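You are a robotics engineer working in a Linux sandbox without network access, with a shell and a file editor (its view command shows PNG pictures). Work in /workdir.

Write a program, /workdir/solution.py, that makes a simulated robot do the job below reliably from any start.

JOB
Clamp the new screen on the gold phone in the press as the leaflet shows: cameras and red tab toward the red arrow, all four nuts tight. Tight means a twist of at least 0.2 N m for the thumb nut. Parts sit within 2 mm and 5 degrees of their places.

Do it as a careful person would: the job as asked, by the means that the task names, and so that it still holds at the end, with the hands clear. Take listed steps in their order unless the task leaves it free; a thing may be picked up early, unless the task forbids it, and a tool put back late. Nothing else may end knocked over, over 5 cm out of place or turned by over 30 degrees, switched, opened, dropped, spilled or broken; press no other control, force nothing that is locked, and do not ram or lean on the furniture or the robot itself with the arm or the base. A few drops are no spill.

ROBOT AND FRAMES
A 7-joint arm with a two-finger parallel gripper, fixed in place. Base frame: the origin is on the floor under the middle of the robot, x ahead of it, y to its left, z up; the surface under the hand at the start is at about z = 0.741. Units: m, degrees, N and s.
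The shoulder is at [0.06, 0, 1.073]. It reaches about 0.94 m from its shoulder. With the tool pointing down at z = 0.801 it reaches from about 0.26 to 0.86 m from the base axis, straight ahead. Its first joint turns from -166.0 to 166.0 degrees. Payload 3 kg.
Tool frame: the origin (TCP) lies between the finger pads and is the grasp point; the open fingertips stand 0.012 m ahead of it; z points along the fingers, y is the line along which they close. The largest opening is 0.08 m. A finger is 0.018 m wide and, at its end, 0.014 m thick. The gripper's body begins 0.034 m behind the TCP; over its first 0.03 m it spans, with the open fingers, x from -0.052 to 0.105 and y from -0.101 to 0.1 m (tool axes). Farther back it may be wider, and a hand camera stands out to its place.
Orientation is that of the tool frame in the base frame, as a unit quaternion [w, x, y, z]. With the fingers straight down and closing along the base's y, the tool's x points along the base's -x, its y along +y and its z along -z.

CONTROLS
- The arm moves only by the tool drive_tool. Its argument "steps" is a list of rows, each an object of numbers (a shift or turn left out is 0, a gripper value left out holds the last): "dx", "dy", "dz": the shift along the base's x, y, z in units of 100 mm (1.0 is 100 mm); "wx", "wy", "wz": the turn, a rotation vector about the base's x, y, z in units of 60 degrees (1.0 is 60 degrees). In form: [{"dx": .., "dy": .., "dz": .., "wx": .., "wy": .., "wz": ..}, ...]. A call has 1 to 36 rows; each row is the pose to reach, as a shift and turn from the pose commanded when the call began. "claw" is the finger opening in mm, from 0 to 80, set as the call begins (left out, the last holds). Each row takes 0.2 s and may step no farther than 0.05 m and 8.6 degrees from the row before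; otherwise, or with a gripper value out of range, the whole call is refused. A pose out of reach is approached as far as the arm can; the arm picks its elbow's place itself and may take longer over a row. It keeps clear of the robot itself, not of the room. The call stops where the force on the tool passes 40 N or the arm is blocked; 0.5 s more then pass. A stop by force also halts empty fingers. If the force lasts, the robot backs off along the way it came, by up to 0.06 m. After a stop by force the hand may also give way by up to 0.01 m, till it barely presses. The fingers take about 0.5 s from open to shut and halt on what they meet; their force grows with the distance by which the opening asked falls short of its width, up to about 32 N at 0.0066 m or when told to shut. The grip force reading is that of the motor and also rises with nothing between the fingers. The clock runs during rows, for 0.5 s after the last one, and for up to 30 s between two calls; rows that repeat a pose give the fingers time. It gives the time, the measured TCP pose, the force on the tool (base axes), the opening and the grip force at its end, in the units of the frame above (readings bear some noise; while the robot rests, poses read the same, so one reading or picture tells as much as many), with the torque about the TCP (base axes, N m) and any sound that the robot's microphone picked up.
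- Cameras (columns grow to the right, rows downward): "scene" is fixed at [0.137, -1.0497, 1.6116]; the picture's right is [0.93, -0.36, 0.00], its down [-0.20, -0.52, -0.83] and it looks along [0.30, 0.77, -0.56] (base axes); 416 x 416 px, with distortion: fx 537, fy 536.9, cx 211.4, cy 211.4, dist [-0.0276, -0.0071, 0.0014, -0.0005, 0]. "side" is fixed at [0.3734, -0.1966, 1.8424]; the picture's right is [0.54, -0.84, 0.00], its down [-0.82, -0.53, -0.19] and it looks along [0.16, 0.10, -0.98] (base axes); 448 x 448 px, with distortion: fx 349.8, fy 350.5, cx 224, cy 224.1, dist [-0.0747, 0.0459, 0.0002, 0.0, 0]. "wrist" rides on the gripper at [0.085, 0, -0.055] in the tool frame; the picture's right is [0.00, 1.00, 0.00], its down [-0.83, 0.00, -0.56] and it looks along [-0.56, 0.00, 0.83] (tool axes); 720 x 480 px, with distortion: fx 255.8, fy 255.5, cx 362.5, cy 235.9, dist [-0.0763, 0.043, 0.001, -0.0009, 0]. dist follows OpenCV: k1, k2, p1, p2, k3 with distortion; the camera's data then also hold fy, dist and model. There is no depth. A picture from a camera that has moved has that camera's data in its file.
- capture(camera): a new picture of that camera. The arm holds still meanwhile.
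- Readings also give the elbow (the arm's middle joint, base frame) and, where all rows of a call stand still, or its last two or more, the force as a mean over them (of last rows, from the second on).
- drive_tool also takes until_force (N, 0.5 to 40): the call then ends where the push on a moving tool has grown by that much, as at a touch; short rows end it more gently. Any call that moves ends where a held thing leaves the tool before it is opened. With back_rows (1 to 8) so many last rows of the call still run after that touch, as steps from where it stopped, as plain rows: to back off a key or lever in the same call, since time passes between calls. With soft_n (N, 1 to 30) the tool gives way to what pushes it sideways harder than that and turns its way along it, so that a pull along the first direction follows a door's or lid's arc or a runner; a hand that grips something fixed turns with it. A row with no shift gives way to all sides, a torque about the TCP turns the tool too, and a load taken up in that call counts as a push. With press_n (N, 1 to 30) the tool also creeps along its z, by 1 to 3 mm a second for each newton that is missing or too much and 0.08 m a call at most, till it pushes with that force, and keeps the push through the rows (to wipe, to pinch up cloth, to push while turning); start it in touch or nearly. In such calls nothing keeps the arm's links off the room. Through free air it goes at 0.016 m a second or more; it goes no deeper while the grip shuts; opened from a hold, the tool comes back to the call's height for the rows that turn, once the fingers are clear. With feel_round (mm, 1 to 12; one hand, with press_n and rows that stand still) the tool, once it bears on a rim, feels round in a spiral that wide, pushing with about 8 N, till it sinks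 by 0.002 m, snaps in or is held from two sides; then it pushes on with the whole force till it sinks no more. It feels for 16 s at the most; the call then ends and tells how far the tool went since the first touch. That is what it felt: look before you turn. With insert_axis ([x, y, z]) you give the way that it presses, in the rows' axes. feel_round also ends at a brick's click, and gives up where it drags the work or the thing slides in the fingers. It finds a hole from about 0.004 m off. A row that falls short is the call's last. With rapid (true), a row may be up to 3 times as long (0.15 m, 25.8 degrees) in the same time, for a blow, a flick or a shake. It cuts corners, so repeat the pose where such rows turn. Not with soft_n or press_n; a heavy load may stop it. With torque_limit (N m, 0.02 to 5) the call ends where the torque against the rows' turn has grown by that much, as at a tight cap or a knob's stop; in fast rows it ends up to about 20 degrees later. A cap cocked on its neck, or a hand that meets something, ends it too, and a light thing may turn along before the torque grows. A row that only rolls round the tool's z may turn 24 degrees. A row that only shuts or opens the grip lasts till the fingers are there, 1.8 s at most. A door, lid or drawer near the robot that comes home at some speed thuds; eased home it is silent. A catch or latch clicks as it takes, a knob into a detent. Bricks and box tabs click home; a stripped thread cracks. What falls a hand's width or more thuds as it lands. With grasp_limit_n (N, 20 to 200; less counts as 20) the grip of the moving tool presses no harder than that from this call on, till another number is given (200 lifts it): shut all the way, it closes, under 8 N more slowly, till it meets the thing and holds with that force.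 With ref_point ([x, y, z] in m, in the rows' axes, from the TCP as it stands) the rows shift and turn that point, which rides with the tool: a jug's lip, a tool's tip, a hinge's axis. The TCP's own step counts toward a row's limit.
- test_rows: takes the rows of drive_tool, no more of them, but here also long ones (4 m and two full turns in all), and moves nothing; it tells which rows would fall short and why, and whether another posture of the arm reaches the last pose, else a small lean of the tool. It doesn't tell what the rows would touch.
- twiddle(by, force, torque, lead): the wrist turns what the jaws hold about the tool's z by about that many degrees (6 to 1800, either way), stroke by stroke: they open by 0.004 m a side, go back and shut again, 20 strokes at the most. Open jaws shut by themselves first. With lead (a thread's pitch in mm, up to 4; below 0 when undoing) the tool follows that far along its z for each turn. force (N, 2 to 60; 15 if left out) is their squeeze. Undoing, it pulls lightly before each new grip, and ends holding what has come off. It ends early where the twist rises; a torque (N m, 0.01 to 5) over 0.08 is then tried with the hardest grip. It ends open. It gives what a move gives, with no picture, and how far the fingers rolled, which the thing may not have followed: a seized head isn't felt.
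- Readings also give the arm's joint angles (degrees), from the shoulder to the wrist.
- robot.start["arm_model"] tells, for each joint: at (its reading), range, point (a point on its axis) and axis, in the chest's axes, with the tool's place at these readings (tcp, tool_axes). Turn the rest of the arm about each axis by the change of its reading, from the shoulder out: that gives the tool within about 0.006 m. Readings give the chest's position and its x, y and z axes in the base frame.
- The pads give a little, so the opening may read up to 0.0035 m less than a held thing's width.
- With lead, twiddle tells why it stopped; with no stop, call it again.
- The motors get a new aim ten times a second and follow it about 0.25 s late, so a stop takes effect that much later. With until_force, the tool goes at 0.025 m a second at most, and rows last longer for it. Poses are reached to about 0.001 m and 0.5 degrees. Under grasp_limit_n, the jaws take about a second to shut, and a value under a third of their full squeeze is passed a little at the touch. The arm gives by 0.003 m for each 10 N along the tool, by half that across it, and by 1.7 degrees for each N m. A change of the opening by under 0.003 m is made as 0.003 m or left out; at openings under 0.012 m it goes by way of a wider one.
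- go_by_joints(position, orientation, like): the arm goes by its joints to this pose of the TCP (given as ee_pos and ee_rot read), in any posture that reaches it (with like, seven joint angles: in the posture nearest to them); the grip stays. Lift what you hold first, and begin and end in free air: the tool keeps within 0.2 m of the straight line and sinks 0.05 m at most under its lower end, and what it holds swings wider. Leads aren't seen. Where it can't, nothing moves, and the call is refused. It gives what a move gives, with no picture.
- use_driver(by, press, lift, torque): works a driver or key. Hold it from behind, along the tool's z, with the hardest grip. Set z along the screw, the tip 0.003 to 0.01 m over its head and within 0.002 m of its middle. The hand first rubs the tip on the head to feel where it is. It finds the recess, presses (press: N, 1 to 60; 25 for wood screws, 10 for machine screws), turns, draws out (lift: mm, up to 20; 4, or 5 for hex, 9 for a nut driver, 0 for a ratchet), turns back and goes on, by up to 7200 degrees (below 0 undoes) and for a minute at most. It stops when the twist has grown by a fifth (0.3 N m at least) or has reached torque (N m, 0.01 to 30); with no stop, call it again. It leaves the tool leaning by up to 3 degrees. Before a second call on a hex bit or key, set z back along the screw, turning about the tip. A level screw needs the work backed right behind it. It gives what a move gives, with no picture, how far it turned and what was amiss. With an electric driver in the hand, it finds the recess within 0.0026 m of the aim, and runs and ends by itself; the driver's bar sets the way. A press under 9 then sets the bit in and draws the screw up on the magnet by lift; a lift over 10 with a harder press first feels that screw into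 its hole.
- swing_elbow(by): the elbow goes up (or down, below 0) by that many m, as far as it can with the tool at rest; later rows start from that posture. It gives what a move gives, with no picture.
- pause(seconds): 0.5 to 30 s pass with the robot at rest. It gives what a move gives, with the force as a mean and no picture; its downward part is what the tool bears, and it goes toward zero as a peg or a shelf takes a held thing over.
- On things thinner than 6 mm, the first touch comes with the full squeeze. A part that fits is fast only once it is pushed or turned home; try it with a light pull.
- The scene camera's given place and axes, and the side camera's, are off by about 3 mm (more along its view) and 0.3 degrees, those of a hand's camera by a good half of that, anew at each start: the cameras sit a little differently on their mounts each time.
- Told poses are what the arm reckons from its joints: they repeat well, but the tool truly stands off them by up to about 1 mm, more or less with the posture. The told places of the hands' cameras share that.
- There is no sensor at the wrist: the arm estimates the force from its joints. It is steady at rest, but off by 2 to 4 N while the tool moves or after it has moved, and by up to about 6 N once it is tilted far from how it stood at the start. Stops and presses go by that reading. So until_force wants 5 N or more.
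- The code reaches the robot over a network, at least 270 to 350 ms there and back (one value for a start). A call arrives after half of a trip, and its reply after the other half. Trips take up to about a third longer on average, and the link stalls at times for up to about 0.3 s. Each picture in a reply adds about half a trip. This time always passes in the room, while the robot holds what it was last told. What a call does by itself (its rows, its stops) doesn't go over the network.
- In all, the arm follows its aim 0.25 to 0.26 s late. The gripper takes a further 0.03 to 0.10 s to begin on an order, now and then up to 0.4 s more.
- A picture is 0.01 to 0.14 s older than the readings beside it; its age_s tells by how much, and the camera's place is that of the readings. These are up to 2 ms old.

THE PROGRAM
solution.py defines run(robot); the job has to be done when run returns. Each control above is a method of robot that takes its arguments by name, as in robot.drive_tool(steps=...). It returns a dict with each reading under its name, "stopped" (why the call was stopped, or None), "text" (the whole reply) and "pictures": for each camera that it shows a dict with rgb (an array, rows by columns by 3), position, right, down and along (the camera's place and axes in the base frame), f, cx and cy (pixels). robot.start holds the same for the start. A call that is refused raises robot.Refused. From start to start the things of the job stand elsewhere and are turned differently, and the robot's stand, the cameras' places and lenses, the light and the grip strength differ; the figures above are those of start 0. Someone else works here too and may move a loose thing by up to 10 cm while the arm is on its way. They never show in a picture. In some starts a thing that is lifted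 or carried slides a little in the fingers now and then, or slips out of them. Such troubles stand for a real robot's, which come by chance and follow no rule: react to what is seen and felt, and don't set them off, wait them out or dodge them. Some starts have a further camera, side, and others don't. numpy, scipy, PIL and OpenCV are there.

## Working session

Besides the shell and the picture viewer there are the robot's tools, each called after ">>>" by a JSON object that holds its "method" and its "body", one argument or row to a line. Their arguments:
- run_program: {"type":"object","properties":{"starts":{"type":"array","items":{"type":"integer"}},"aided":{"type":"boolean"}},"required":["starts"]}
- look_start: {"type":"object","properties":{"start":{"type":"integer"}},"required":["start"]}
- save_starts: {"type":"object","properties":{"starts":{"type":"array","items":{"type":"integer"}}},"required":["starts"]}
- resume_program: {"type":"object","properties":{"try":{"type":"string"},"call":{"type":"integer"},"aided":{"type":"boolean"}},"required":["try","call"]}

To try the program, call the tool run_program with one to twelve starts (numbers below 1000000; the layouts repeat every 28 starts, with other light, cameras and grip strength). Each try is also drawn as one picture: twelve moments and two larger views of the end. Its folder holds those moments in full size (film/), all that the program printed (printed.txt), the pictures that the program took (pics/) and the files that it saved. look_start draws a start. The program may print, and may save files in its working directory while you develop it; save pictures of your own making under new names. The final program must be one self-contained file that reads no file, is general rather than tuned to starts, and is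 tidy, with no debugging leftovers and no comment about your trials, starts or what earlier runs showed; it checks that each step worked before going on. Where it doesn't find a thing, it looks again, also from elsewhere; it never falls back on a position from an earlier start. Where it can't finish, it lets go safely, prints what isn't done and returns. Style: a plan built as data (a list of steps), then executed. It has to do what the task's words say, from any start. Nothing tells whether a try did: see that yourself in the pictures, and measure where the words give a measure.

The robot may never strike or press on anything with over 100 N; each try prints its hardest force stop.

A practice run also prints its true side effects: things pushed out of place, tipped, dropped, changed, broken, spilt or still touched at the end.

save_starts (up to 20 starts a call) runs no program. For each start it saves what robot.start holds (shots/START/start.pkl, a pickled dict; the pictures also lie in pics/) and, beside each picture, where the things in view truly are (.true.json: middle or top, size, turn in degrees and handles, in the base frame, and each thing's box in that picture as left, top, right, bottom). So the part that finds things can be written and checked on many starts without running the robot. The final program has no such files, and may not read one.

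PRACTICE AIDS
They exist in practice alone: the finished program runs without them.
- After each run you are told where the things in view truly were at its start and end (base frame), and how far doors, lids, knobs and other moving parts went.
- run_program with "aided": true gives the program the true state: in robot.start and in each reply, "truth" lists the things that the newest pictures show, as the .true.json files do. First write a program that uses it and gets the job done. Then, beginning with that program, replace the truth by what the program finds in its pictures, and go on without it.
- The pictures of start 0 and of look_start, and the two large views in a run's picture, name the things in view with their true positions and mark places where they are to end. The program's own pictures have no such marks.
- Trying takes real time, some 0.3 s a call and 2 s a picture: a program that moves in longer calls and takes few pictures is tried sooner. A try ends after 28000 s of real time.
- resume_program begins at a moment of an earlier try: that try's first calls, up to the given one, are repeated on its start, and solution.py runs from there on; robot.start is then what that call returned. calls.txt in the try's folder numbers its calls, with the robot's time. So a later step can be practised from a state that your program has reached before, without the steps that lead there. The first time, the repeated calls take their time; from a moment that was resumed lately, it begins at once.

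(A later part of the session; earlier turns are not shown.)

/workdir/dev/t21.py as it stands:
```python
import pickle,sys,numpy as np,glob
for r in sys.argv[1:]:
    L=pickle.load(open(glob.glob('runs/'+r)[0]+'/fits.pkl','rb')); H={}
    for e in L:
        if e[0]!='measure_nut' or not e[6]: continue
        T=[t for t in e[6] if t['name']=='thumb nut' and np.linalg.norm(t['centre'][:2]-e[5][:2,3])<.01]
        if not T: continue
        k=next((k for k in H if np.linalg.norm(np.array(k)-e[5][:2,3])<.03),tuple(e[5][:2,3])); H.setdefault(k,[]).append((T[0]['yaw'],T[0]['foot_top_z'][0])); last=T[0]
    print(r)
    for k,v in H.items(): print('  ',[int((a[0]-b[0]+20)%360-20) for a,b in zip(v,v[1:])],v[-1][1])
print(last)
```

>>> {"method": "run_program", "body": {
  "starts": [124,128,130,131,133,135,136,137,138,139],
  "aided": true
}}

```text
start 124: the program ran to its end; ended at 1308 s after 651 calls; force stops 0; side effects: none; picture: runs/032_start124/film.png
truly, at the start (base frame, m): press base middle [0.504, 0.556, 0.78], turned -6.0 degrees; phone mould middle [0.368, 0.794, 0.755], turned -31.0 degrees; opened gold phone middle [0.241, 0.613, 0.76], turned -30.0 degrees; new screen middle [0.271, 0.737, 0.757], turned -43.0 degrees; pressure pad middle [0.636, 0.351, 0.747], turned -52.0 degrees; pressure plate middle [0.82, 0.463, 0.755], turned -168.0 degrees; rubber buffer middle [0.362, 0.648, 0.75], turned 164.0 degrees; rubber buffer middle [0.426, 0.312, 0.748], turned 146.0 degrees; rubber buffer middle [0.417, 0.676, 0.75], turned 163.0 degrees; rubber buffer middle [0.384, 0.336, 0.748], turned -38.0 degrees; thumb nut middle [0.334, 0.503, 0.749], turned -44.0 degrees; thumb nut middle [0.513, 0.32, 0.749], turned -74.0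 degrees; thumb nut middle [0.379, 0.411, 0.747], turned -130.0 degrees; thumb nut middle [0.764, 0.288, 0.747], turned -145.0 degrees
truly, at the end (base frame, m): press base middle [0.504, 0.554, 0.78], turned -6.0 degrees; phone mould middle [0.504, 0.554, 0.77], turned -6.0 degrees; opened gold phone middle [0.504, 0.554, 0.771], turned -6.0 degrees; new screen middle [0.504, 0.554, 0.776], turned -6.0 degrees; pressure pad middle [0.504, 0.554, 0.782], turned -7.0 degrees; pressure plate middle [0.504, 0.554, 0.8], turned 173.0 degrees; rubber buffer middle [0.564, 0.592, 0.803], turned 176.0 degrees; rubber buffer middle [0.554, 0.502, 0.803], turned 141.0 degrees; rubber buffer middle [0.443, 0.515, 0.803], turned 176.0 degrees; rubber buffer middle [0.453, 0.605, 0.803], turned -59.0 degrees; thumb nut middle [0.554, 0.503, 0.819], turned 36.0 degrees; thumb nut middle [0.443, 0.515, 0.819], turned 55.0 degrees; thumb nut middle [0.564, 0.592, 0.819], turned -26.0 degrees; thumb nut middle [0.453, 0.605, 0.819], turned -76.0 degrees; leaflet middle [0.64, 0.777, 0.873], turned -45.0 degrees; phone rest middle [0.241, 0.613, 0.749], turned -30.0 degrees
Trouble with the step 'slide the plate onto the four posts': the arm does not reach a pose.
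The screen is clamped on the phone, and all four nuts are tight. | last: == #649 t1305 cpu86 take the hand away 000011111111 grip 22.9

start 128: the program ran to its end; ended at 1747 s after 878 calls; force stops 1, the hardest at 40 N; side effects: none; picture: runs/032_start128/film.png
truly, at the start (base frame, m): press base middle [0.596, 0.583, 0.78], turned -35.0 degrees; phone mould middle [0.47, 0.749, 0.755], turned -28.0 degrees; opened gold phone middle [0.295, 0.631, 0.76], turned -28.0 degrees; new screen middle [0.356, 0.711, 0.757], turned -39.0 degrees; pressure pad middle [0.648, 0.35, 0.747], turned -45.0 degrees; pressure plate middle [0.763, 0.455, 0.755], turned -36.0 degrees; rubber buffer middle [0.481, 0.531, 0.75], turned 180.0 degrees; rubber buffer middle [0.55, 0.319, 0.75], turned -42.0 degrees; rubber buffer middle [0.749, 0.31, 0.75], turned -70.0 degrees; rubber buffer middle [0.574, 0.457, 0.75], turned -40.0 degrees; thumb nut middle [0.458, 0.487, 0.749], turned -161.0 degrees; thumb nut middle [0.636, 0.27, 0.749], turned -108.0 degrees; thumb nut middle [0.713, 0.241, 0.749], turned -177.0 degrees; thumb nut middle [0.509, 0.276, 0.747], turned -125.0 degrees; phone rest middle [0.295, 0.631, 0.749], turned -28.0 degrees; screen rest middle [0.356, 0.711, 0.749], turned -39.0 degrees
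truly, at the end (base frame, m): press base middle [0.572, 0.563, 0.78], turned -35.0 degrees; phone mould middle [0.572, 0.563, 0.77], turned -35.0 degrees; opened gold phone middle [0.572, 0.563, 0.771], turned -36.0 degrees; new screen middle [0.572, 0.563, 0.776], turned -35.0 degrees; pressure pad middle [0.572, 0.564, 0.782], turned -35.0 degrees; pressure plate middle [0.572, 0.563, 0.8], turned -35.0 degrees; rubber buffer middle [0.591, 0.494, 0.804], turned 85.0 degrees; rubber buffer middle [0.644, 0.567, 0.803], turned -19.0 degrees; rubber buffer middle [0.5, 0.559, 0.804], turned -45.0 degrees; rubber buffer middle [0.553, 0.632, 0.803], turned -13.0 degrees; thumb nut middle [0.591, 0.494, 0.819], turned 89.0 degrees; thumb nut middle [0.5, 0.558, 0.819], turned 100.0 degrees; thumb nut middle [0.644, 0.567, 0.819], turned -159.0 degrees; thumb nut middle [0.552, 0.632, 0.819], turned -139.0 degrees; leaflet middle [0.748, 0.738, 0.873], turned -45.0 degrees; screen rest middle [0.356, 0.711, 0.749], turned -39.0 degrees
Trouble with the step 'slide the plate onto the four posts': the plate is not in the fingers.
The screen is clamped on the phone, and all four nuts are tight. | last: == #876 t1743 cpu129 take the hand away 00100010111011111111 grip 33.8

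start 130: the program ran to its end; ended at 1489 s after 734 calls; force stops 0; side effects: none; picture: runs/032_start130/film.png
truly, at the start (base frame, m): press base middle [0.696, 0.042, 0.78], turned 3.0 degrees; phone mould middle [0.467, 0.136, 0.754], turned 0.0 degrees; opened gold phone middle [0.548, 0.285, 0.76], turned -102.0 degrees; new screen middle [0.646, 0.281, 0.757], turned -88.0 degrees; pressure pad middle [0.528, -0.095, 0.747], turned 66.0 degrees; pressure plate middle [0.754, -0.167, 0.755], turned -94.0 degrees; rubber buffer middle [0.753, 0.247, 0.75], turned -163.0 degrees; rubber buffer middle [0.706, 0.269, 0.75], turned -37.0 degrees; rubber buffer middle [0.534, -0.29, 0.75], turned 7.0 degrees; rubber buffer middle [0.72, 0.152, 0.75], turned 94.0 degrees; thumb nut middle [0.624, -0.151, 0.749], turned -31.0 degrees; thumb nut middle [0.765, -0.282, 0.749], turned -103.0 degrees; thumb nut middle [0.51, 0.015, 0.749], turned -140.0 degrees; thumb nut middle [0.597, -0.32, 0.749], turned -35.0 degrees; phone rest middle [0.548, 0.285, 0.749], turned -102.0 degrees
truly, at the end (base frame, m): press base middle [0.696, 0.041, 0.78], turned 3.0 degrees; phone mould middle [0.696, 0.041, 0.77], turned 3.0 degrees; opened gold phone middle [0.696, 0.041, 0.77], turned 3.0 degrees; new screen middle [0.696, 0.042, 0.776], turned 3.0 degrees; pressure pad middle [0.696, 0.041, 0.782], turned 2.0 degrees; pressure plate middle [0.696, 0.042, 0.8], turned -177.0 degrees; rubber buffer middle [0.643, -0.006, 0.803], turned -133.0 degrees; rubber buffer middle [0.638, 0.084, 0.803], turned -79.0 degrees; rubber buffer middle [0.75, 0.089, 0.803], turned 45.0 degrees; rubber buffer middle [0.754, 0.0, 0.803], turned 78.0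 degrees; thumb nut middle [0.75, 0.089, 0.819], turned -3.0 degrees; thumb nut middle [0.642, -0.006, 0.819], turned 19.0 degrees; thumb nut middle [0.754, -0.001, 0.819], turned -75.0 degrees; thumb nut middle [0.638, 0.083, 0.819], turned 1.0 degrees; leaflet middle [0.936, 0.092, 0.873], turned -91.0 degrees; screen rest middle [0.646, 0.281, 0.749], turned -88.0 degrees
Trouble with the step 'put a buffer on post 3': the buffer is not in the fingers.
The screen is clamped on the phone, and all four nuts are tight. | last: == #732 t1485 cpu87 take the hand away 0000010111111111 grip 33.6

start 131: the program ran to its end; ended at 1435 s after 724 calls; force stops 0; side effects: none; picture: runs/032_start131/film.png
truly, at the start (base frame, m): press base middle [0.649, 0.081, 0.78], turned -90.0 degrees; phone mould middle [0.738, 0.275, 0.755], turned -87.0 degrees; opened gold phone middle [0.487, 0.308, 0.76], turned -121.0 degrees; new screen middle [0.611, 0.278, 0.757], turned -79.0 degrees; pressure pad middle [0.593, -0.286, 0.747], turned 21.0 degrees; pressure plate middle [0.698, -0.144, 0.755], turned -84.0 degrees; rubber buffer middle [0.421, 0.206, 0.748], turned 14.0 degrees; rubber buffer middle [0.555, 0.024, 0.75], turned -174.0 degrees; rubber buffer middle [0.381, -0.02, 0.748], turned -147.0 degrees; rubber buffer middle [0.512, 0.096, 0.75], turned -100.0 degrees; thumb nut middle [0.49, -0.033, 0.749], turned 52.0 degrees; thumb nut middle [0.548, 0.166, 0.749], turned 173.0 degrees; thumb nut middle [0.406, -0.16, 0.747], turned 166.0 degrees; thumb nut middle [0.583, -0.057, 0.749], turned 68.0 degrees; green phone middle [0.56, -0.535, 0.81], turned -90.0 degrees; red phone middle [0.612, -0.535, 0.81], turned -90.0 degrees
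truly, at the end (base frame, m): press base middle [0.649, 0.081, 0.78], turned -90.0 degrees; phone mould middle [0.649, 0.081, 0.77], turned -90.0 degrees; opened gold phone middle [0.65, 0.081, 0.77], turned -90.0 degrees; new screen middle [0.649, 0.081, 0.776], turned -90.0 degrees; pressure pad middle [0.65, 0.081, 0.782], turned 90.0 degrees; pressure plate middle [0.65, 0.081, 0.8], turned -90.0 degrees; rubber buffer middle [0.604, 0.137, 0.803], turned 5.0 degrees; rubber buffer middle [0.694, 0.137, 0.803], turned -171.0 degrees; rubber buffer middle [0.694, 0.025, 0.803], turned -145.0 degrees; rubber buffer middle [0.604, 0.024, 0.803], turned -82.0 degrees; thumb nut middle [0.604, 0.137, 0.819], turned 172.0 degrees; thumb nut middle [0.604, 0.025, 0.819], turned -52.0 degrees; thumb nut middle [0.694, 0.025, 0.819], turned -139.0 degrees; thumb nut middle [0.694, 0.137, 0.819], turned 106.0 degrees; leaflet middle [0.892, 0.065, 0.873], turned -90.0 degrees; screen rest middle [0.611, 0.278, 0.749], turned -79.0 degrees
The screen is clamped on the phone, and all four nuts are tight. | last: == #722 t1432 cpu67 take the hand away 10000100000111111111 grip 42.7

start 133: the program ran to its end; ended at 1387 s after 707 calls; force stops 0; side effects: none; picture: runs/032_start133/film.png
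truly, at the start (base frame, m): press base middle [0.708, 0.136, 0.78], turned -83.0 degrees; phone mould middle [0.773, 0.403, 0.755], turned -82.0 degrees; opened gold phone middle [0.549, 0.367, 0.76], turned -61.0 degrees; new screen middle [0.667, 0.427, 0.757], turned -77.0 degrees; pressure pad middle [0.565, -0.195, 0.747], turned 3.0 degrees; pressure plate middle [0.763, -0.055, 0.755], turned -90.0 degrees; rubber buffer middle [0.673, 0.32, 0.75], turned 58.0 degrees; rubber buffer middle [0.496, 0.199, 0.748], turned 138.0 degrees; rubber buffer middle [0.609, 0.041, 0.75], turned 171.0 degrees; rubber buffer middle [0.564, -0.021, 0.75], turned 82.0 degrees; thumb nut middle [0.506, 0.013, 0.747], turned 59.0 degrees; thumb nut middle [0.346, -0.074, 0.747], turned -174.0 degrees; thumb nut middle [0.617, -0.022, 0.749], turned 62.0 degrees; thumb nut middle [0.565, 0.08, 0.749], turned -98.0 degrees; phone rest middle [0.549, 0.367, 0.749], turned -61.0 degrees; screen rest middle [0.667, 0.427, 0.749], turned -77.0 degrees
truly, at the end (base frame, m): press base middle [0.707, 0.134, 0.78], turned -84.0 degrees; phone mould middle [0.707, 0.134, 0.77], turned 96.0 degrees; opened gold phone middle [0.708, 0.134, 0.771], turned -84.0 degrees; new screen middle [0.708, 0.134, 0.776], turned -84.0 degrees; pressure pad middle [0.707, 0.134, 0.782], turned 97.0 degrees; pressure plate middle [0.707, 0.135, 0.8], turned -84.0 degrees; rubber buffer middle [0.745, 0.195, 0.803], turned 66.0 degrees; rubber buffer middle [0.758, 0.084, 0.803], turned 136.0 degrees; rubber buffer middle [0.668, 0.074, 0.803], turned 159.0 degrees; rubber buffer middle [0.656, 0.185, 0.803], turned 92.0 degrees; thumb nut middle [0.758, 0.084, 0.819], turned 145.0 degrees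; thumb nut middle [0.668, 0.074, 0.819], turned -40.0 degrees; thumb nut middle [0.656, 0.185, 0.819], turned 157.0 degrees; thumb nut middle [0.746, 0.195, 0.819], turned -60.0 degrees; leaflet middle [0.944, 0.163, 0.873], turned -90.0 degrees; phone rest middle [0.549, 0.367, 0.749], turned -61.0 degrees
The screen is clamped on the phone, and all four nuts are tight. | last: == #705 t1384 cpu80 take the hand away 11001011110011111111 grip 24.7

start 135: the program ran to its end; ended at 491 s after 249 calls; force stops 0; side effects: none; picture: runs/032_start135/film.png
truly, at the start (base frame, m): press base middle [0.732, 0.036, 0.78], turned -62.0 degrees; phone mould middle [0.79, 0.388, 0.755], turned -4.0 degrees; opened gold phone middle [0.574, 0.253, 0.76], turned -92.0 degrees; new screen middle [0.751, 0.245, 0.757], turned -94.0 degrees; pressure pad middle [0.598, -0.229, 0.747], turned -66.0 degrees; pressure plate middle [0.744, -0.17, 0.755], turned 87.0 degrees; rubber buffer middle [0.453, 0.158, 0.748], turned 59.0 degrees; rubber buffer middle [0.589, 0.096, 0.75], turned -135.0 degrees; rubber buffer middle [0.499, 0.048, 0.748], turned -52.0 degrees; rubber buffer middle [0.587, -0.079, 0.75], turned -40.0 degrees; thumb nut middle [0.412, -0.148, 0.747], turned 38.0 degrees; thumb nut middle [0.686, -0.282, 0.749], turned 122.0 degrees; thumb nut middle [0.501, 0.004, 0.747], turned -13.0 degrees; thumb nut middle [0.489, -0.083, 0.747], turned -47.0 degrees
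truly, at the end (base frame, m): press base middle [0.728, 0.037, 0.78], turned -61.0 degrees; phone mould middle [0.793, 0.391, 0.755], turned -5.0 degrees; opened gold phone middle [0.574, 0.253, 0.76], turned -92.0 degrees; new screen middle [0.751, 0.245, 0.757], turned -94.0 degrees; pressure pad middle [0.598, -0.229, 0.747], turned -66.0 degrees; pressure plate middle [0.744, -0.17, 0.755], turned 87.0 degrees; rubber buffer middle [0.453, 0.158, 0.748], turned 59.0 degrees; rubber buffer middle [0.589, 0.096, 0.75], turned -135.0 degrees; rubber buffer middle [0.499, 0.048, 0.748], turned -52.0 degrees; rubber buffer middle [0.587, -0.079, 0.75], turned -40.0 degrees; thumb nut middle [0.412, -0.148, 0.747], turned 38.0 degrees; thumb nut middle [0.686, -0.282, 0.749], turned 122.0 degrees; thumb nut middle [0.501, 0.004, 0.747], turned -13.0 degrees; thumb nut middle [0.489, -0.083, 0.747], turned -47.0 degrees; screen rest middle [0.751, 0.245, 0.749], turned -94.0 degrees; phone rest middle [0.574, 0.253, 0.749], turned -92.0 degrees
Trouble with the step 'set the mould on the two pins': the mould does not sit right in the fingers.
Trouble with the step 'set the mould on the two pins': the mould does not sit right in the fingers.
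Trouble with the step 'set the mould on the two pins': the mould does not sit right in the fingers.
Trouble with the step 'set the mould on the two pins': the mould does not sit right in the fingers.
Trouble with the step 'set the mould on the two pins': the mould does not sit right in the fingers.
Not done: set the mould on the two pins; lay the phone in the mould, cameras toward the arrow; lay the screen on the phone, red tab toward the arrow;  | last: == #224 t436 cpu59 set the mould on the two pins  grip 29.6

start 136: the program ran to its end; ended at 1354 s after 677 calls; force stops 0; side effects: none; picture: runs/032_start136/film.png
truly, at the start (base frame, m): press base middle [0.658, 0.119, 0.78], turned -4.0 degrees; phone mould middle [0.473, 0.326, 0.754], turned -79.0 degrees; opened gold phone middle [0.576, 0.267, 0.76], turned -84.0 degrees; new screen middle [0.743, 0.279, 0.757], turned -62.0 degrees; pressure pad middle [0.733, -0.185, 0.747], turned -60.0 degrees; pressure plate middle [0.751, -0.031, 0.755], turned 175.0 degrees; rubber buffer middle [0.532, 0.052, 0.75], turned 65.0 degrees; rubber buffer middle [0.679, 0.421, 0.75], turned -69.0 degrees; rubber buffer middle [0.509, -0.159, 0.748], turned -139.0 degrees; rubber buffer middle [0.443, -0.056, 0.748], turned 159.0 degrees; thumb nut middle [0.6, 0.004, 0.749], turned 140.0 degrees; thumb nut middle [0.554, -0.157, 0.749], turned -125.0 degrees; thumb nut middle [0.393, -0.228, 0.747], turned 58.0 degrees; thumb nut middle [0.369, -0.008, 0.747], turned 115.0 degrees
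truly, at the end (base frame, m): press base middle [0.657, 0.118, 0.78], turned -4.0 degrees; phone mould middle [0.657, 0.118, 0.77], turned 176.0 degrees; opened gold phone middle [0.658, 0.118, 0.77], turned -4.0 degrees; new screen middle [0.658, 0.118, 0.776], turned -4.0 degrees; pressure pad middle [0.658, 0.118, 0.782], turned -4.0 degrees; pressure plate middle [0.658, 0.118, 0.8], turned 176.0 degrees; rubber buffer middle [0.598, 0.077, 0.803], turned 68.0 degrees; rubber buffer middle [0.716, 0.158, 0.803], turned -90.0 degrees; rubber buffer middle [0.709, 0.069, 0.803], turned -111.0 degrees; rubber buffer middle [0.605, 0.167, 0.803], turned 156.0 degrees; thumb nut middle [0.605, 0.167, 0.819], turned 168.0 degrees; thumb nut middle [0.598, 0.077, 0.819], turned -13.0 degrees; thumb nut middle [0.716, 0.159, 0.819], turned 104.0 degrees; thumb nut middle [0.71, 0.069, 0.819], turned -145.0 degrees; leaflet middle [0.942, 0.065, 0.873], turned -90.0 degrees; screen rest middle [0.743, 0.279, 0.749], turned -62.0 degrees
Trouble with the step 'screw a nut onto post 4': the arm was stopped (stopped in row 8: the held thing left the tool; the commanded pose is now the me
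The screen is clamped on the phone, and all four nuts are tight. | last: == #675 t1350 cpu67 take the hand away 0000000111111111 grip 41.6

start 137: the program ran to its end; ended at 1609 s after 791 calls; force stops 0; side effects: none; picture: runs/032_start137/film.png
truly, at the start (base frame, m): press base middle [0.669, 0.136, 0.78], turned -103.0 degrees; phone mould middle [0.7, 0.398, 0.755], turned -87.0 degrees; opened gold phone middle [0.526, 0.375, 0.76], turned -99.0 degrees; new screen middle [0.613, 0.335, 0.757], turned -93.0 degrees; pressure pad middle [0.653, -0.084, 0.747], turned 95.0 degrees; pressure plate middle [0.83, -0.203, 0.754], turned -30.0 degrees; rubber buffer middle [0.514, 0.271, 0.75], turned 35.0 degrees; rubber buffer middle [0.456, 0.32, 0.748], turned -55.0 degrees; rubber buffer middle [0.371, 0.108, 0.748], turned -24.0 degrees; rubber buffer middle [0.587, -0.076, 0.75], turned 132.0 degrees; thumb nut middle [0.479, -0.065, 0.749], turned 106.0 degrees; thumb nut middle [0.55, -0.031, 0.749], turned -171.0 degrees; thumb nut middle [0.383, 0.034, 0.747], turned -138.0 degrees; thumb nut middle [0.528, 0.058, 0.749], turned 110.0 degrees; screen rest middle [0.613, 0.335, 0.749], turned -93.0 degrees
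truly, at the end (base frame, m): press base middle [0.67, 0.136, 0.78], turned -102.0 degrees; phone mould middle [0.67, 0.136, 0.77], turned -102.0 degrees; opened gold phone middle [0.67, 0.136, 0.77], turned -102.0 degrees; new screen middle [0.67, 0.137, 0.776], turned -102.0 degrees; pressure pad middle [0.67, 0.136, 0.782], turned 78.0 degrees; pressure plate middle [0.67, 0.137, 0.8], turned 78.0 degrees; rubber buffer middle [0.638, 0.201, 0.803], turned 35.0 degrees; rubber buffer middle [0.725, 0.181, 0.803], turned -56.0 degrees; rubber buffer middle [0.702, 0.072, 0.803], turned -8.0 degrees; rubber buffer middle [0.614, 0.091, 0.803], turned 98.0 degrees; thumb nut middle [0.614, 0.091, 0.819], turned -176.0 degrees; thumb nut middle [0.638, 0.201, 0.819], turned -82.0 degrees; thumb nut middle [0.726, 0.181, 0.819], turned -53.0 degrees; thumb nut middle [0.702, 0.072, 0.819], turned 169.0 degrees; leaflet middle [0.892, 0.122, 0.873], turned -90.0 degrees; screen rest middle [0.613, 0.335, 0.749], turned -93.0 degrees
Trouble with the step 'set the mould on the two pins': the base is not where it was.
Trouble with the step 'lay the phone in the mould, cameras toward the arrow': the phone is not where it was.
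The screen is clamped on the phone, and all four nuts are tight. | last: == #789 t1605 cpu104 take the hand away 000000000000110111111111 grip 40.7

start 138: the program ran to its end; ended at 1486 s after 748 calls; force stops 0; side effects: none; picture: runs/032_start138/film.png
truly, at the start (base frame, m): press base middle [0.746, 0.198, 0.78], turned -82.0 degrees; phone mould middle [0.75, 0.562, 0.755], turned -89.0 degrees; opened gold phone middle [0.581, 0.474, 0.76], turned -90.0 degrees; new screen middle [0.663, 0.432, 0.757], turned -94.0 degrees; pressure pad middle [0.615, -0.159, 0.747], turned -13.0 degrees; pressure plate middle [0.753, 0.01, 0.755], turned -90.0 degrees; rubber buffer middle [0.634, 0.246, 0.75], turned -175.0 degrees; rubber buffer middle [0.64, 0.317, 0.75], turned 76.0 degrees; rubber buffer middle [0.555, -0.054, 0.75], turned 103.0 degrees; rubber buffer middle [0.428, 0.33, 0.748], turned 67.0 degrees; thumb nut middle [0.395, 0.034, 0.747], turned 159.0 degrees; thumb nut middle [0.473, 0.219, 0.747], turned -141.0 degrees; thumb nut middle [0.552, 0.079, 0.749], turned 113.0 degrees; thumb nut middle [0.572, 0.161, 0.749], turned -34.0 degrees
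truly, at the end (base frame, m): press base middle [0.746, 0.198, 0.78], turned -82.0 degrees; phone mould middle [0.746, 0.198, 0.769], turned -82.0 degrees; opened gold phone middle [0.747, 0.198, 0.77], turned -82.0 degrees; new screen middle [0.746, 0.198, 0.776], turned -82.0 degrees; pressure pad middle [0.746, 0.199, 0.782], turned 98.0 degrees; pressure plate middle [0.746, 0.198, 0.8], turned -82.0 degrees; rubber buffer middle [0.709, 0.136, 0.803], turned 92.0 degrees; rubber buffer middle [0.783, 0.26, 0.803], turned 51.0 degrees; rubber buffer middle [0.798, 0.149, 0.803], turned 138.0 degrees; rubber buffer middle [0.694, 0.247, 0.803], turned 52.0 degrees; thumb nut middle [0.799, 0.149, 0.819], turned -176.0 degrees; thumb nut middle [0.693, 0.247, 0.819], turned -88.0 degrees; thumb nut middle [0.782, 0.26, 0.819], turned 91.0 degrees; thumb nut middle [0.709, 0.136, 0.819], turned 38.0 degrees; leaflet middle [0.946, 0.272, 0.873], turned -91.0 degrees; screen rest middle [0.663, 0.432, 0.749], turned -94.0 degrees
Trouble with the step 'screw a nut onto post 1': the nut is not in the fingers.
The screen is clamped on the phone, and all four nuts are tight. | last: == #746 t1483 cpu99 take the hand away 10000110111101111111 grip 34.8

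start 139: the program ran to its end; ended at 1823 s after 927 calls; force stops 0; side effects: none; picture: runs/032_start139/film.png
truly, at the start (base frame, m): press base middle [0.754, 0.113, 0.78], turned -82.0 degrees; phone mould middle [0.749, 0.374, 0.755], turned -87.0 degrees; opened gold phone middle [0.558, 0.358, 0.76], turned -76.0 degrees; new screen middle [0.658, 0.354, 0.757], turned -95.0 degrees; pressure pad middle [0.473, -0.104, 0.746], turned -162.0 degrees; pressure plate middle [0.683, -0.096, 0.755], turned -172.0 degrees; rubber buffer middle [0.423, 0.236, 0.748], turned -64.0 degrees; rubber buffer middle [0.462, 0.258, 0.748], turned -3.0 degrees; rubber buffer middle [0.485, 0.009, 0.748], turned 20.0 degrees; rubber buffer middle [0.476, 0.065, 0.748], turned -133.0 degrees; thumb nut middle [0.728, -0.205, 0.749], turned -83.0 degrees; thumb nut middle [0.646, 0.131, 0.749], turned -30.0 degrees; thumb nut middle [0.617, -0.316, 0.747], turned 133.0 degrees; thumb nut middle [0.596, 0.047, 0.749], turned 171.0 degrees; phone rest middle [0.558, 0.358, 0.749], turned -76.0 degrees; screen rest middle [0.658, 0.354, 0.749], turned -95.0 degrees
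truly, at the end (base frame, m): press base middle [0.746, 0.111, 0.78], turned -82.0 degrees; phone mould middle [0.746, 0.111, 0.77], turned -81.0 degrees; opened gold phone middle [0.746, 0.111, 0.771], turned -81.0 degrees; new screen middle [0.746, 0.111, 0.776], turned -81.0 degrees; pressure pad middle [0.746, 0.112, 0.782], turned -82.0 degrees; pressure plate middle [0.746, 0.112, 0.8], turned -82.0 degrees; rubber buffer middle [0.782, 0.173, 0.803], turned -66.0 degrees; rubber buffer middle [0.709, 0.05, 0.803], turned -32.0 degrees; rubber buffer middle [0.694, 0.16, 0.803], turned 29.0 degrees; rubber buffer middle [0.799, 0.062, 0.803], turned -143.0 degrees; thumb nut middle [0.799, 0.062, 0.819], turned -15.0 degrees; thumb nut middle [0.693, 0.16, 0.819], turned 134.0 degrees; thumb nut middle [0.71, 0.049, 0.819], turned 101.0 degrees; thumb nut middle [0.782, 0.173, 0.819], turned -51.0 degrees; leaflet middle [0.946, 0.096, 0.873], turned -90.0 degrees; screen rest middle [0.658, 0.354, 0.749], turned -95.0 degrees
Trouble with the step 'screw a nut onto post 2': the arm was stopped (stopped in row 4: the held thing left the tool; the commanded pose is now the me
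Tipped nut [625.4, 30.5, 754.9] y-131.5 t177.4 last -46
Trouble with the step 'screw a nut onto post 2': the arm was stopped (stopped in row 6: the held thing left the tool; the commanded pose is now the me
Tipped nut [684.7, -240.8, 755.5] y-150.6 t177.0 last -46
Tipped nut [565.2, 85.6, 753.9] y69.7 t90.3 last -46
Trouble with the step 'screw a nut onto post 4': the thread does not take the nut.
The screen is clamped on the phone, and all four nuts are tight. | last: == #925 t1820 cpu127 take the hand away 010000000011011111111111 grip 39.8
```

```bash
cd /workdir; grep -A22 -m1 "set the mould" runs/032_start135/debug.txt | cut -c1-170; echo ------137; grep -B7 "^Trouble" runs/032_start137/debug.txt | cut -c1-170; echo ------124; grep -B5 -A12 "^Trouble" runs/032_start124/debug.txt | cut -c1-170; echo -----128; grep -B4 -A2 "passed its limit\|^Trouble" runs/032_start128/debug.txt | cut -c1-190; echo ----139;  grep -B16 "thread does not" runs/032_start139/debug.txt | cut -c1-170; python3 dev/t21.py 032_start133 032_start124 032_start138 | head -15
```

```text
== #55 t109 cpu21 set the mould on the two pins
      #60 p20 measure 0.85 n607 d[1.1, 0.7, 0.7] r[-0.2, 0.0, -0.2]
    seen [790.8, 388.3, 741.3] y176.4 t0.0 [(0.742, 0)]
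    took mould cost 4.6 grip [0.0, 0.0, 15.5] tilt 16 twist -77 r 0.827 op 43.5
      #68 p21 measure_held 0.62 n152 d[0.1, -0.0, 0.7] r[-0.1, 0.0, -0.2]
      #68 p21 measure_base 0.95 n63 d[-0.0, -0.2, 0.0] r[0.0, -0.0, 0.1]
      #70 p22 measure_held 0.59 n145 d[-0.2, -0.0, -0.2] r[0.0, -0.2, 0.0]
      #70 p22 measure_base 0.92 n60 d[-0.0, 0.1, 0.0] r[-0.0, -0.0, -0.0]
      #72 drive_tool t142 z772.2 F[1.1, 1.0, 1.2] op43.5 | stopped in row 13: the force on the tool changed by as much as was asked; t 
      #73 p23 measure_held 0.52 n127 d[0.1, -0.1, 0.1] r[0.2, 0.0, -0.0]
Trouble with the step 'set the mould on the two pins': the mould does not sit right in the fingers.
      #75 swing_elbow t147 z852.8 F[0.6, 1.3, -1.3] op43.5 |   0 None [24.8, -117.4]
      #78 drive_tool t156 z757.3 F[0.3, 0.2, 0.6] op43.5 | stopped in row 13: the force on the tool changed by as much as was asked; t 
    laid [792.1, 388.7, 741.8] y-3.8 t0.3
      #86 p25 measure_base 0.96 n451 d[0.3, 0.2, 0.0] r[-0.0, 0.0, 0.0]
    base [728.2, 36.7, 741.2] y-61.5 t0.0 short -1.2
    parts [('phone', '[573.9, 253.6, 756.6] y-91.7 t0.4'), ('screen', '[750.8, 244.9, 756.4] y-93.7 t0.6'), ('nut', '[686.4, -281.4, 741.2] y96.8 t0.0'), ('nut', '[489.5,
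== #98 t187 cpu31 set the mould on the two pins
      #102 p33 measure 0.87 n628 d[-0.0, 0.4, 0.4] r[0.1, 0.1, -0.3]
    seen [792.1, 388.2, 741.3] y176.1 t0.0 [(0.742, 0)]
    took mould cost 4.7 grip [0.0, 0.0, 15.5] tilt 16 twist -77 r 0.828 op 43.5
      #110 p34 measure_held 0.66 n162 d[-0.5, -0.1, 0.6] r[-0.5, -0.2, 0.2]
      #110 p34 measure_base 0.94 n64 d[-0.5, -0.3, 0.0] r[0.0, -0.0, 0.0]
------137
      #33 p16 measure 0.92 n675 d[-1.6, 1.4, -0.3] r[0.0, -0.3, 0.1]
    seen [699.4, 398.3, 740.6] y93.4 t0.0 [(0.742, 0)]
    took mould cost 3.0 grip [12.0, 0.0, 13.5] tilt 0 twist 16 r 0.759 op 43.4
      #42 p17 measure_held 0.75 n187 d[-0.5, 0.2, 0.2] r[0.2, -0.2, 0.1]
      #42 p17 measure_base 0.91 n137 d[-0.2, 0.0, -0.0] r[-0.0, -0.0, 0.1]
      #44 p18 measure_held 0.75 n186 d[-0.0, 0.0, 0.0] r[0.2, -0.0, 0.0]
      #44 p18 measure_base 0.54 n37 d[0.0, 0.3, -0.0] r[-0.0, -0.0, 0.1]
Trouble with the step 'set the mould on the two pins': the base is not where it was.
--
      #87 p31 measure_held 0.69 n172 d[0.1, 0.0, 0.0] r[-0.0, 0.0, 0.0]
      offset 0.3 over 4.5 turn 0.3
      #90 p32 put_in 0.84 n309 d[-0.7, 0.6, 0.3] r[0.0, -0.2, -0.2]
      offset 0.9 over 0.3 turn 0.2
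      offset 0.9 over 0.3 turn 0.2
== #90 t183 cpu44 lay the phone in the mould, cameras toward the arrow
      #96 p34 measure 0.60 n352 d[0.9, -1.0, -0.1] r[-0.9, -0.5, 0.1]
Trouble with the step 'lay the phone in the mould, cameras toward the arrow': the phone is not where it was.
------124
      offset 1.2 over 0.8 turn 0.5
== #133 t223 cpu32 slide the plate onto the four posts
      #139 swing_elbow t235 z830.8 F[-3.5, 0.5, -0.8] op29.3 |   0 None [-8.9, 46.3]
      #141 p42 measure 0.95 n431 d[0.5, -0.4, 0.4] r[-0.7, 0.9, -0.0]
    seen [819.1, 461.9, 740.4] y11.9 t0.0 [(0.74, 1)]
Trouble with the step 'slide the plate onto the four posts': the arm does not reach a pose.
      #152 p44 measure_base 0.99 n386 d[0.8, -0.3, 0.0] r[-0.0, 0.0, -0.1]
    base [503.8, 555.0, 740.4] y-6.4 t0.0 short -7.0
      #155 swing_elbow t259 z1000.5 F[-0.2, 1.4, 1.4] op80.1 |   0 None [11.9, -5.1]
    parts [('plate', '[819.0, 462.3, 740.4] y12.2 t0.0'), ('nut', '[378.2, 410.4, 740.4] y141.4 t0.0'), ('nut', '[764.2, 287.5, 740.4] y164.3 t0.0')]
== #165 t272 cpu38 slide the plate onto the four posts
      #170 p52 measure 0.93 n341 d[0.5, 0.6, -0.0] r[-1.1, 0.9, -0.0]
    seen [819.5, 463.4, 740.3] y12.2 t0.0 [(0.74, 1)]
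    took plate cost 11.6 grip [20.0, 0.0, 25.0] tilt 40 twist 115 r 0.871 op 16.1
      #177 drive_tool t299 z766.0 F[0.4, 2.6, -0.8] op16.1 | stopped in row 13: the force on the tool changed by as much as was asked; t 
    laid [624.7, 370.6, 741.0] y123.0 t0.5
      #183 p54 measure 0.96 n254 d[0.2, 0.2, 0.4] r[-0.0, -0.1, -0.2]
    seen [624.3, 370.9, 740.4] y122.8 t0.0 [(0.742, 0)]
-----128
      offset 1.5 over 1.0 turn 0.0
== #219 t405 cpu51 slide the plate onto the four posts
      #225 p57 measure 0.97 n437 d[-0.1, -0.6, 0.5] r[-0.1, 0.1, 0.0]
    seen [762.9, 455.9, 740.4] y143.9 t0.0 [(0.742, 0)]
      #229 drive_tool t421 z764.5 F[0.0, -1.8, -0.5] op74.5 | stopped in row 1: the force on the tool passed its limit at 40 N (the readi 
Trouble with the step 'slide the plate onto the four posts': the plate is not in the fingers.
      #235 p59 measure_base 0.99 n431 d[1.1, 0.1, -0.0] r[-0.0, -0.0, 0.0]
    base [550.7, 543.0, 740.3] y-35.2 t0.0 short -1.1
----139
      #535 p116 measure_nut 1.00 n84 d[-0.1, -0.2, 0.1] r[0.0, -0.0, 0.0]
      offset 0.2 over 0.1 turn 0.0
    nut 2 70.7 [('pressure ', 0.788, 0), ('thumb nut', 0.813, 0), ('thumb nut', 0.813, 0), ('thumb nut', 0.813, 0)]
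== #535 t1053 cpu109 screw a nut onto post 4
      #541 p118 measure 0.14 n25 d[1.6, -0.1, -0.4] r[1.1, 0.5, 0.0]
      #545 p120 measure 0.95 n160 d[0.0, -0.6, 0.3] r[-0.5, -0.1, 0.0]
    seen [547.7, 164.7, 740.5] y0.2 t0.0 [(0.742, 0)]
    took nut cost 0.8 grip [0.0, 0.0, 15.5] tilt 0 twist -4 r 0.515 op 25.7
      #555 p121 measure_held 1.00 n52 d[-0.2, -0.0, 0.6] r[0.0, -0.6, 0.0]
      #555 p121 measure_held 0.98 n51 d[0.6, -0.0, 0.0] r[-0.0, -0.8, 0.0]
      #555 p121 measure_base 0.93 n244 d[-0.1, -0.5, 0.2] r[-0.1, 0.1, 0.0]
      #557 p122 measure_held 1.00 n52 d[-0.8, -0.0, 0.6] r[0.0, 0.2, 0.0]
      #557 p122 measure_held 1.00 n52 d[0.0, -0.0, 0.0] r[0.0, -0.3, 0.0]
      #557 p122 measure_base 0.91 n236 d[0.5, 0.1, 0.0] r[-0.2, 0.1, 0.0]
      #559 drive_tool t1092 z832.4 F[0.0, -0.8, 1.5] op26.1 | stopped in row 7: the force on the tool changed by as much as was asked; th 
      offset 0.9 over 0.7 turn 0.1
Trouble with the step 'screw a nut onto post 4': the thread does not take the nut.
032_start133
   [4, 0, 158, 138, 132, 57] 0.811
   [182, 0, 129, 179, 54, -4] 0.811
   [1, 0, 180, 125, 181, 97] 0.811
   [-7, 0, 180, 115, 174, 18] 0.811
032_start124
   [167, 0, 179, 109] 0.811
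   [2, 0, 111, 36] 0.811
   [-5, 0, 146, 57] 0.811
   [179, 0, 179, 81] 0.812
032_start138
   [183, 0, 137, 169, 20, 76] 0.811
   [180, 0, 181, 106, -8, 33] 0.811
   [191, 0, 180, 146, 120, 5] 0.811
   [2, 0, 180, 182, 108, 29] 0.811
```

```bash
cd /workdir && ls && wc -l src/*.py && cat mk.sh && cat dev/dbg.py
```

```text
dev
mk.sh
pics
runs
shots
solution.py
src
src_v1
src_v2
src_v3
src_v4
start0
view
   84 src/a_head.py
  232 src/b_shape.py
  346 src/c_vision.py
  222 src/d_arm.py
  289 src/e_bench.py
  273 src/f_job.py
  299 src/g_job.py
   38 src/z_plan.py
 1783 total
#!/bin/sh
cat src/*.py "$@" > solution.py && python3 -c "import ast;ast.parse(open('solution.py').read())"


import pickle as _pk, time as _tm, traceback as _tb
_CAP=3200; _LOG=[]; _JL=[]; _R=[None]; _D=[0]
def _P(F): return '%s y%.1f t%.1f'%((F[:3,3]*1000).round(1).tolist(),yaw_of(F),tilt_of(F))
class _Rec:
    def __init__(s,r): s.r=r; s.start=r.start; s.last=r.start; s.Refused=r.Refused; s.n=0; s.pics=0; s.truth=r.start.get('truth')
    def __getattr__(s,name):
        def call(**k):
            if s.last['time']>_CAP: raise SystemError('time cap')
            o=getattr(s.r,name)(**k); s.n+=1
            if name=='capture': s.pics+=1; s.truth=o.get('truth')
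            elif 'ee_pos' in o:
                s.last=o; snd=[l for l in o['text'].split('\n') if l.startswith(('sound','heard','mic')) or 'thud' in l or 'click' in l or 'crack' in l]
                _JL.append((s.n,name,o['time'],o['ee_pos'],o['joint angles'],o['opening'],o['grip_force']))
                if 'feel_round' in k: print('      feel:',[l for l in o['text'].split('\n') if 'fe' in l or 'sank' in l])
                if (o['stopped'] and 'torque_limit' not in k) or snd or name!='drive_tool': print('      #%d %s t%.0f z%.1f F%s op%.1f | %s %s'%(s.n,name,o['time'],o['ee_pos'][2]*1e3,o['ft_force'],o['opening']*1e3,(o['stopped'] or '')[:75],snd or ''),*([round(k['by']),o.get('fingers rolled'),o['joint angles'][2::4]] if name in('twiddle','swing_elbow') else []))
            return o
        return call
def _wrap(cls,name,post=None):
    f=getattr(cls,name)
    def g(self,*a,**k):
        r=f(self,*a,**k)
        if post: post(self,r,*a)
        return r
    setattr(cls,name,g)
_bf=best_fit
def best_fit(views,shape,guess,spread,*a,**k):
    r=_bf(views,shape,guess,spread,*a,**k); import sys; who=sys._getframe(1).f_code.co_name
    if who!='find':
        d=inverse(guess)@r.frame; print('      #%d p%d %s %.2f n%d d%s r%s'%(_R[0].n,_R[0].pics,who,r.share,r.count,(d[:3,3]*1e3).round(1).tolist(),turn_between(np.eye(4),d).round(1).tolist()))
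        _LOG.append((who,_R[0].pics,[(v.frame,v.told,v.blockers[0][1],_R[0].last["opening"]) for v in views],[k.name for k in (BASE,*PARTS) if k.shape is shape],guess,r.frame,_R[0].truth))
    return r
def _gr(self,r,part,g): print('    took',part.kind.name,'cost %.1f'%g.cost,'grip',(g.grip[:3,3]*1e3).round(1).tolist(),'tilt %.0f twist %.0f r %.3f'%(tilt_of(g.grip@DOWN),twist(self.arm.tool),radius(self.arm.tool[:3,3])),'op %.1f'%(self.arm.opening*1e3))
_wrap(Job,'take',_gr)
_wrap(Job,'offset',lambda s,r,*a:r[2]<12 and print('      offset %.1f over %.1f turn %.1f'%(r[0]*1e3,r[1]*1e3,r[2])))
_wrap(Job,'lay_down',lambda s,r,*a:print('    laid',_P(r.frame)))
_wrap(Job,'remeasure_base',lambda s,r,*a:print('    base',_P(s.base),'short %.1f'%(s.shortfall(s.base)*1e3) if s.leaflet is not None else ''))
_wrap(Job,'spot',lambda s,r,v,k,w:(s.missing(k) or w!='flat') and print('    missing',k.name,s.missing(k),'views',len(v),w,'cpu%.0f'%_tm.process_time()))
_wrap(Job,'measure_nut',lambda s,r,p:print('    nut',p,'%.1f'%(r*1e3),[(t['name'][:9],t['foot_top_z'][0],t['tilt']) for t in _R[0].truth or [] if t['name'] in('thumb nut','pressure plate') and t['centre'][2]>.79]))
_wrap(Job,'inspect',lambda s,r,p:print('    seen',_P(p.frame),[(t['foot_top_z'][0],t['tilt']) for t in _R[0].truth or [] if np.linalg.norm(t['centre'][:2]-p.frame[:2,3])<.01 and 'rest' not in t['name']]))
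_J=[None]
_wrap(Job,'turn_hard',lambda s,r,p:print('    hard',p,int(r),'j7',[round(_JL[i][4][6]) for i in range(-6,0)]))
_ST=[]
def _state(j): return dict(base=j.base,home=j.home,leaflet=j.leaflet,ground=j.ground,loose=[(p.kind.name,p.frame) for p in j.loose],rests=[r[1] for r in j.rests],fitted={(k.name,p):f for (k,p),f in j.fitted.items()},tool=j.arm.tool.copy(),correction=j.arm.correction,mount=j.arm.mount,n=_R[0].n,pics=_R[0].pics)
_rc=Job.recover
def _recover(s): _ST.append(('trouble',_state(s))); return _rc(s)
Job.recover=_recover
_wrap(Job,'tip_up',lambda s,r,p,t,l,a:print('Tipped',p.kind.name,_P(p.frame),'last %.0f'%l))
_wrap(Job,'drag_free',lambda s,r,p:print('Dragged',p.kind.name,_P(p.frame)))
_wrap(Job,'find_parts',lambda s,r:print('    parts',[(p.kind.name,_P(p.frame)) for p in s.loose if tilt_of(p.frame)>0]))
def _step(title,f):
    def g(job,*a):
        _J[0]=job; _ST.append((title,_state(job))); print('== #%d t%.0f cpu%.0f %s'%(_R[0].n,_R[0].last['time'],_tm.process_time(),title)); return f(job,*a)
    return g
PLAN=[(t,_step(t,f),*a) for t,f,*a in PLAN]
_run=run
def run(robot):
    import io,sys
    _R[0]=_Rec(robot); out=sys.stdout; f=open('debug.txt','w'); sys.stdout=f
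    try: _run(_R[0])
    except Exception: _tb.print_exc(file=f)
    finally: sys.stdout=out; f.close(); _pk.dump(_LOG,open('fits.pkl','wb')); _pk.dump(_ST,open('states.pkl','wb')); _pk.dump(_JL,open('joints.pkl','wb'))
    L=open('debug.txt').read().split('\n'); print('\n'.join(l[:150] for l in L if l and l[0] not in ' ='),'| last:',[l for l in L if l.startswith('==')][-1],''.join(l.split()[2] for l in L if l.startswith('    hard')),'grip',max(j[6] for j in _JL))
```

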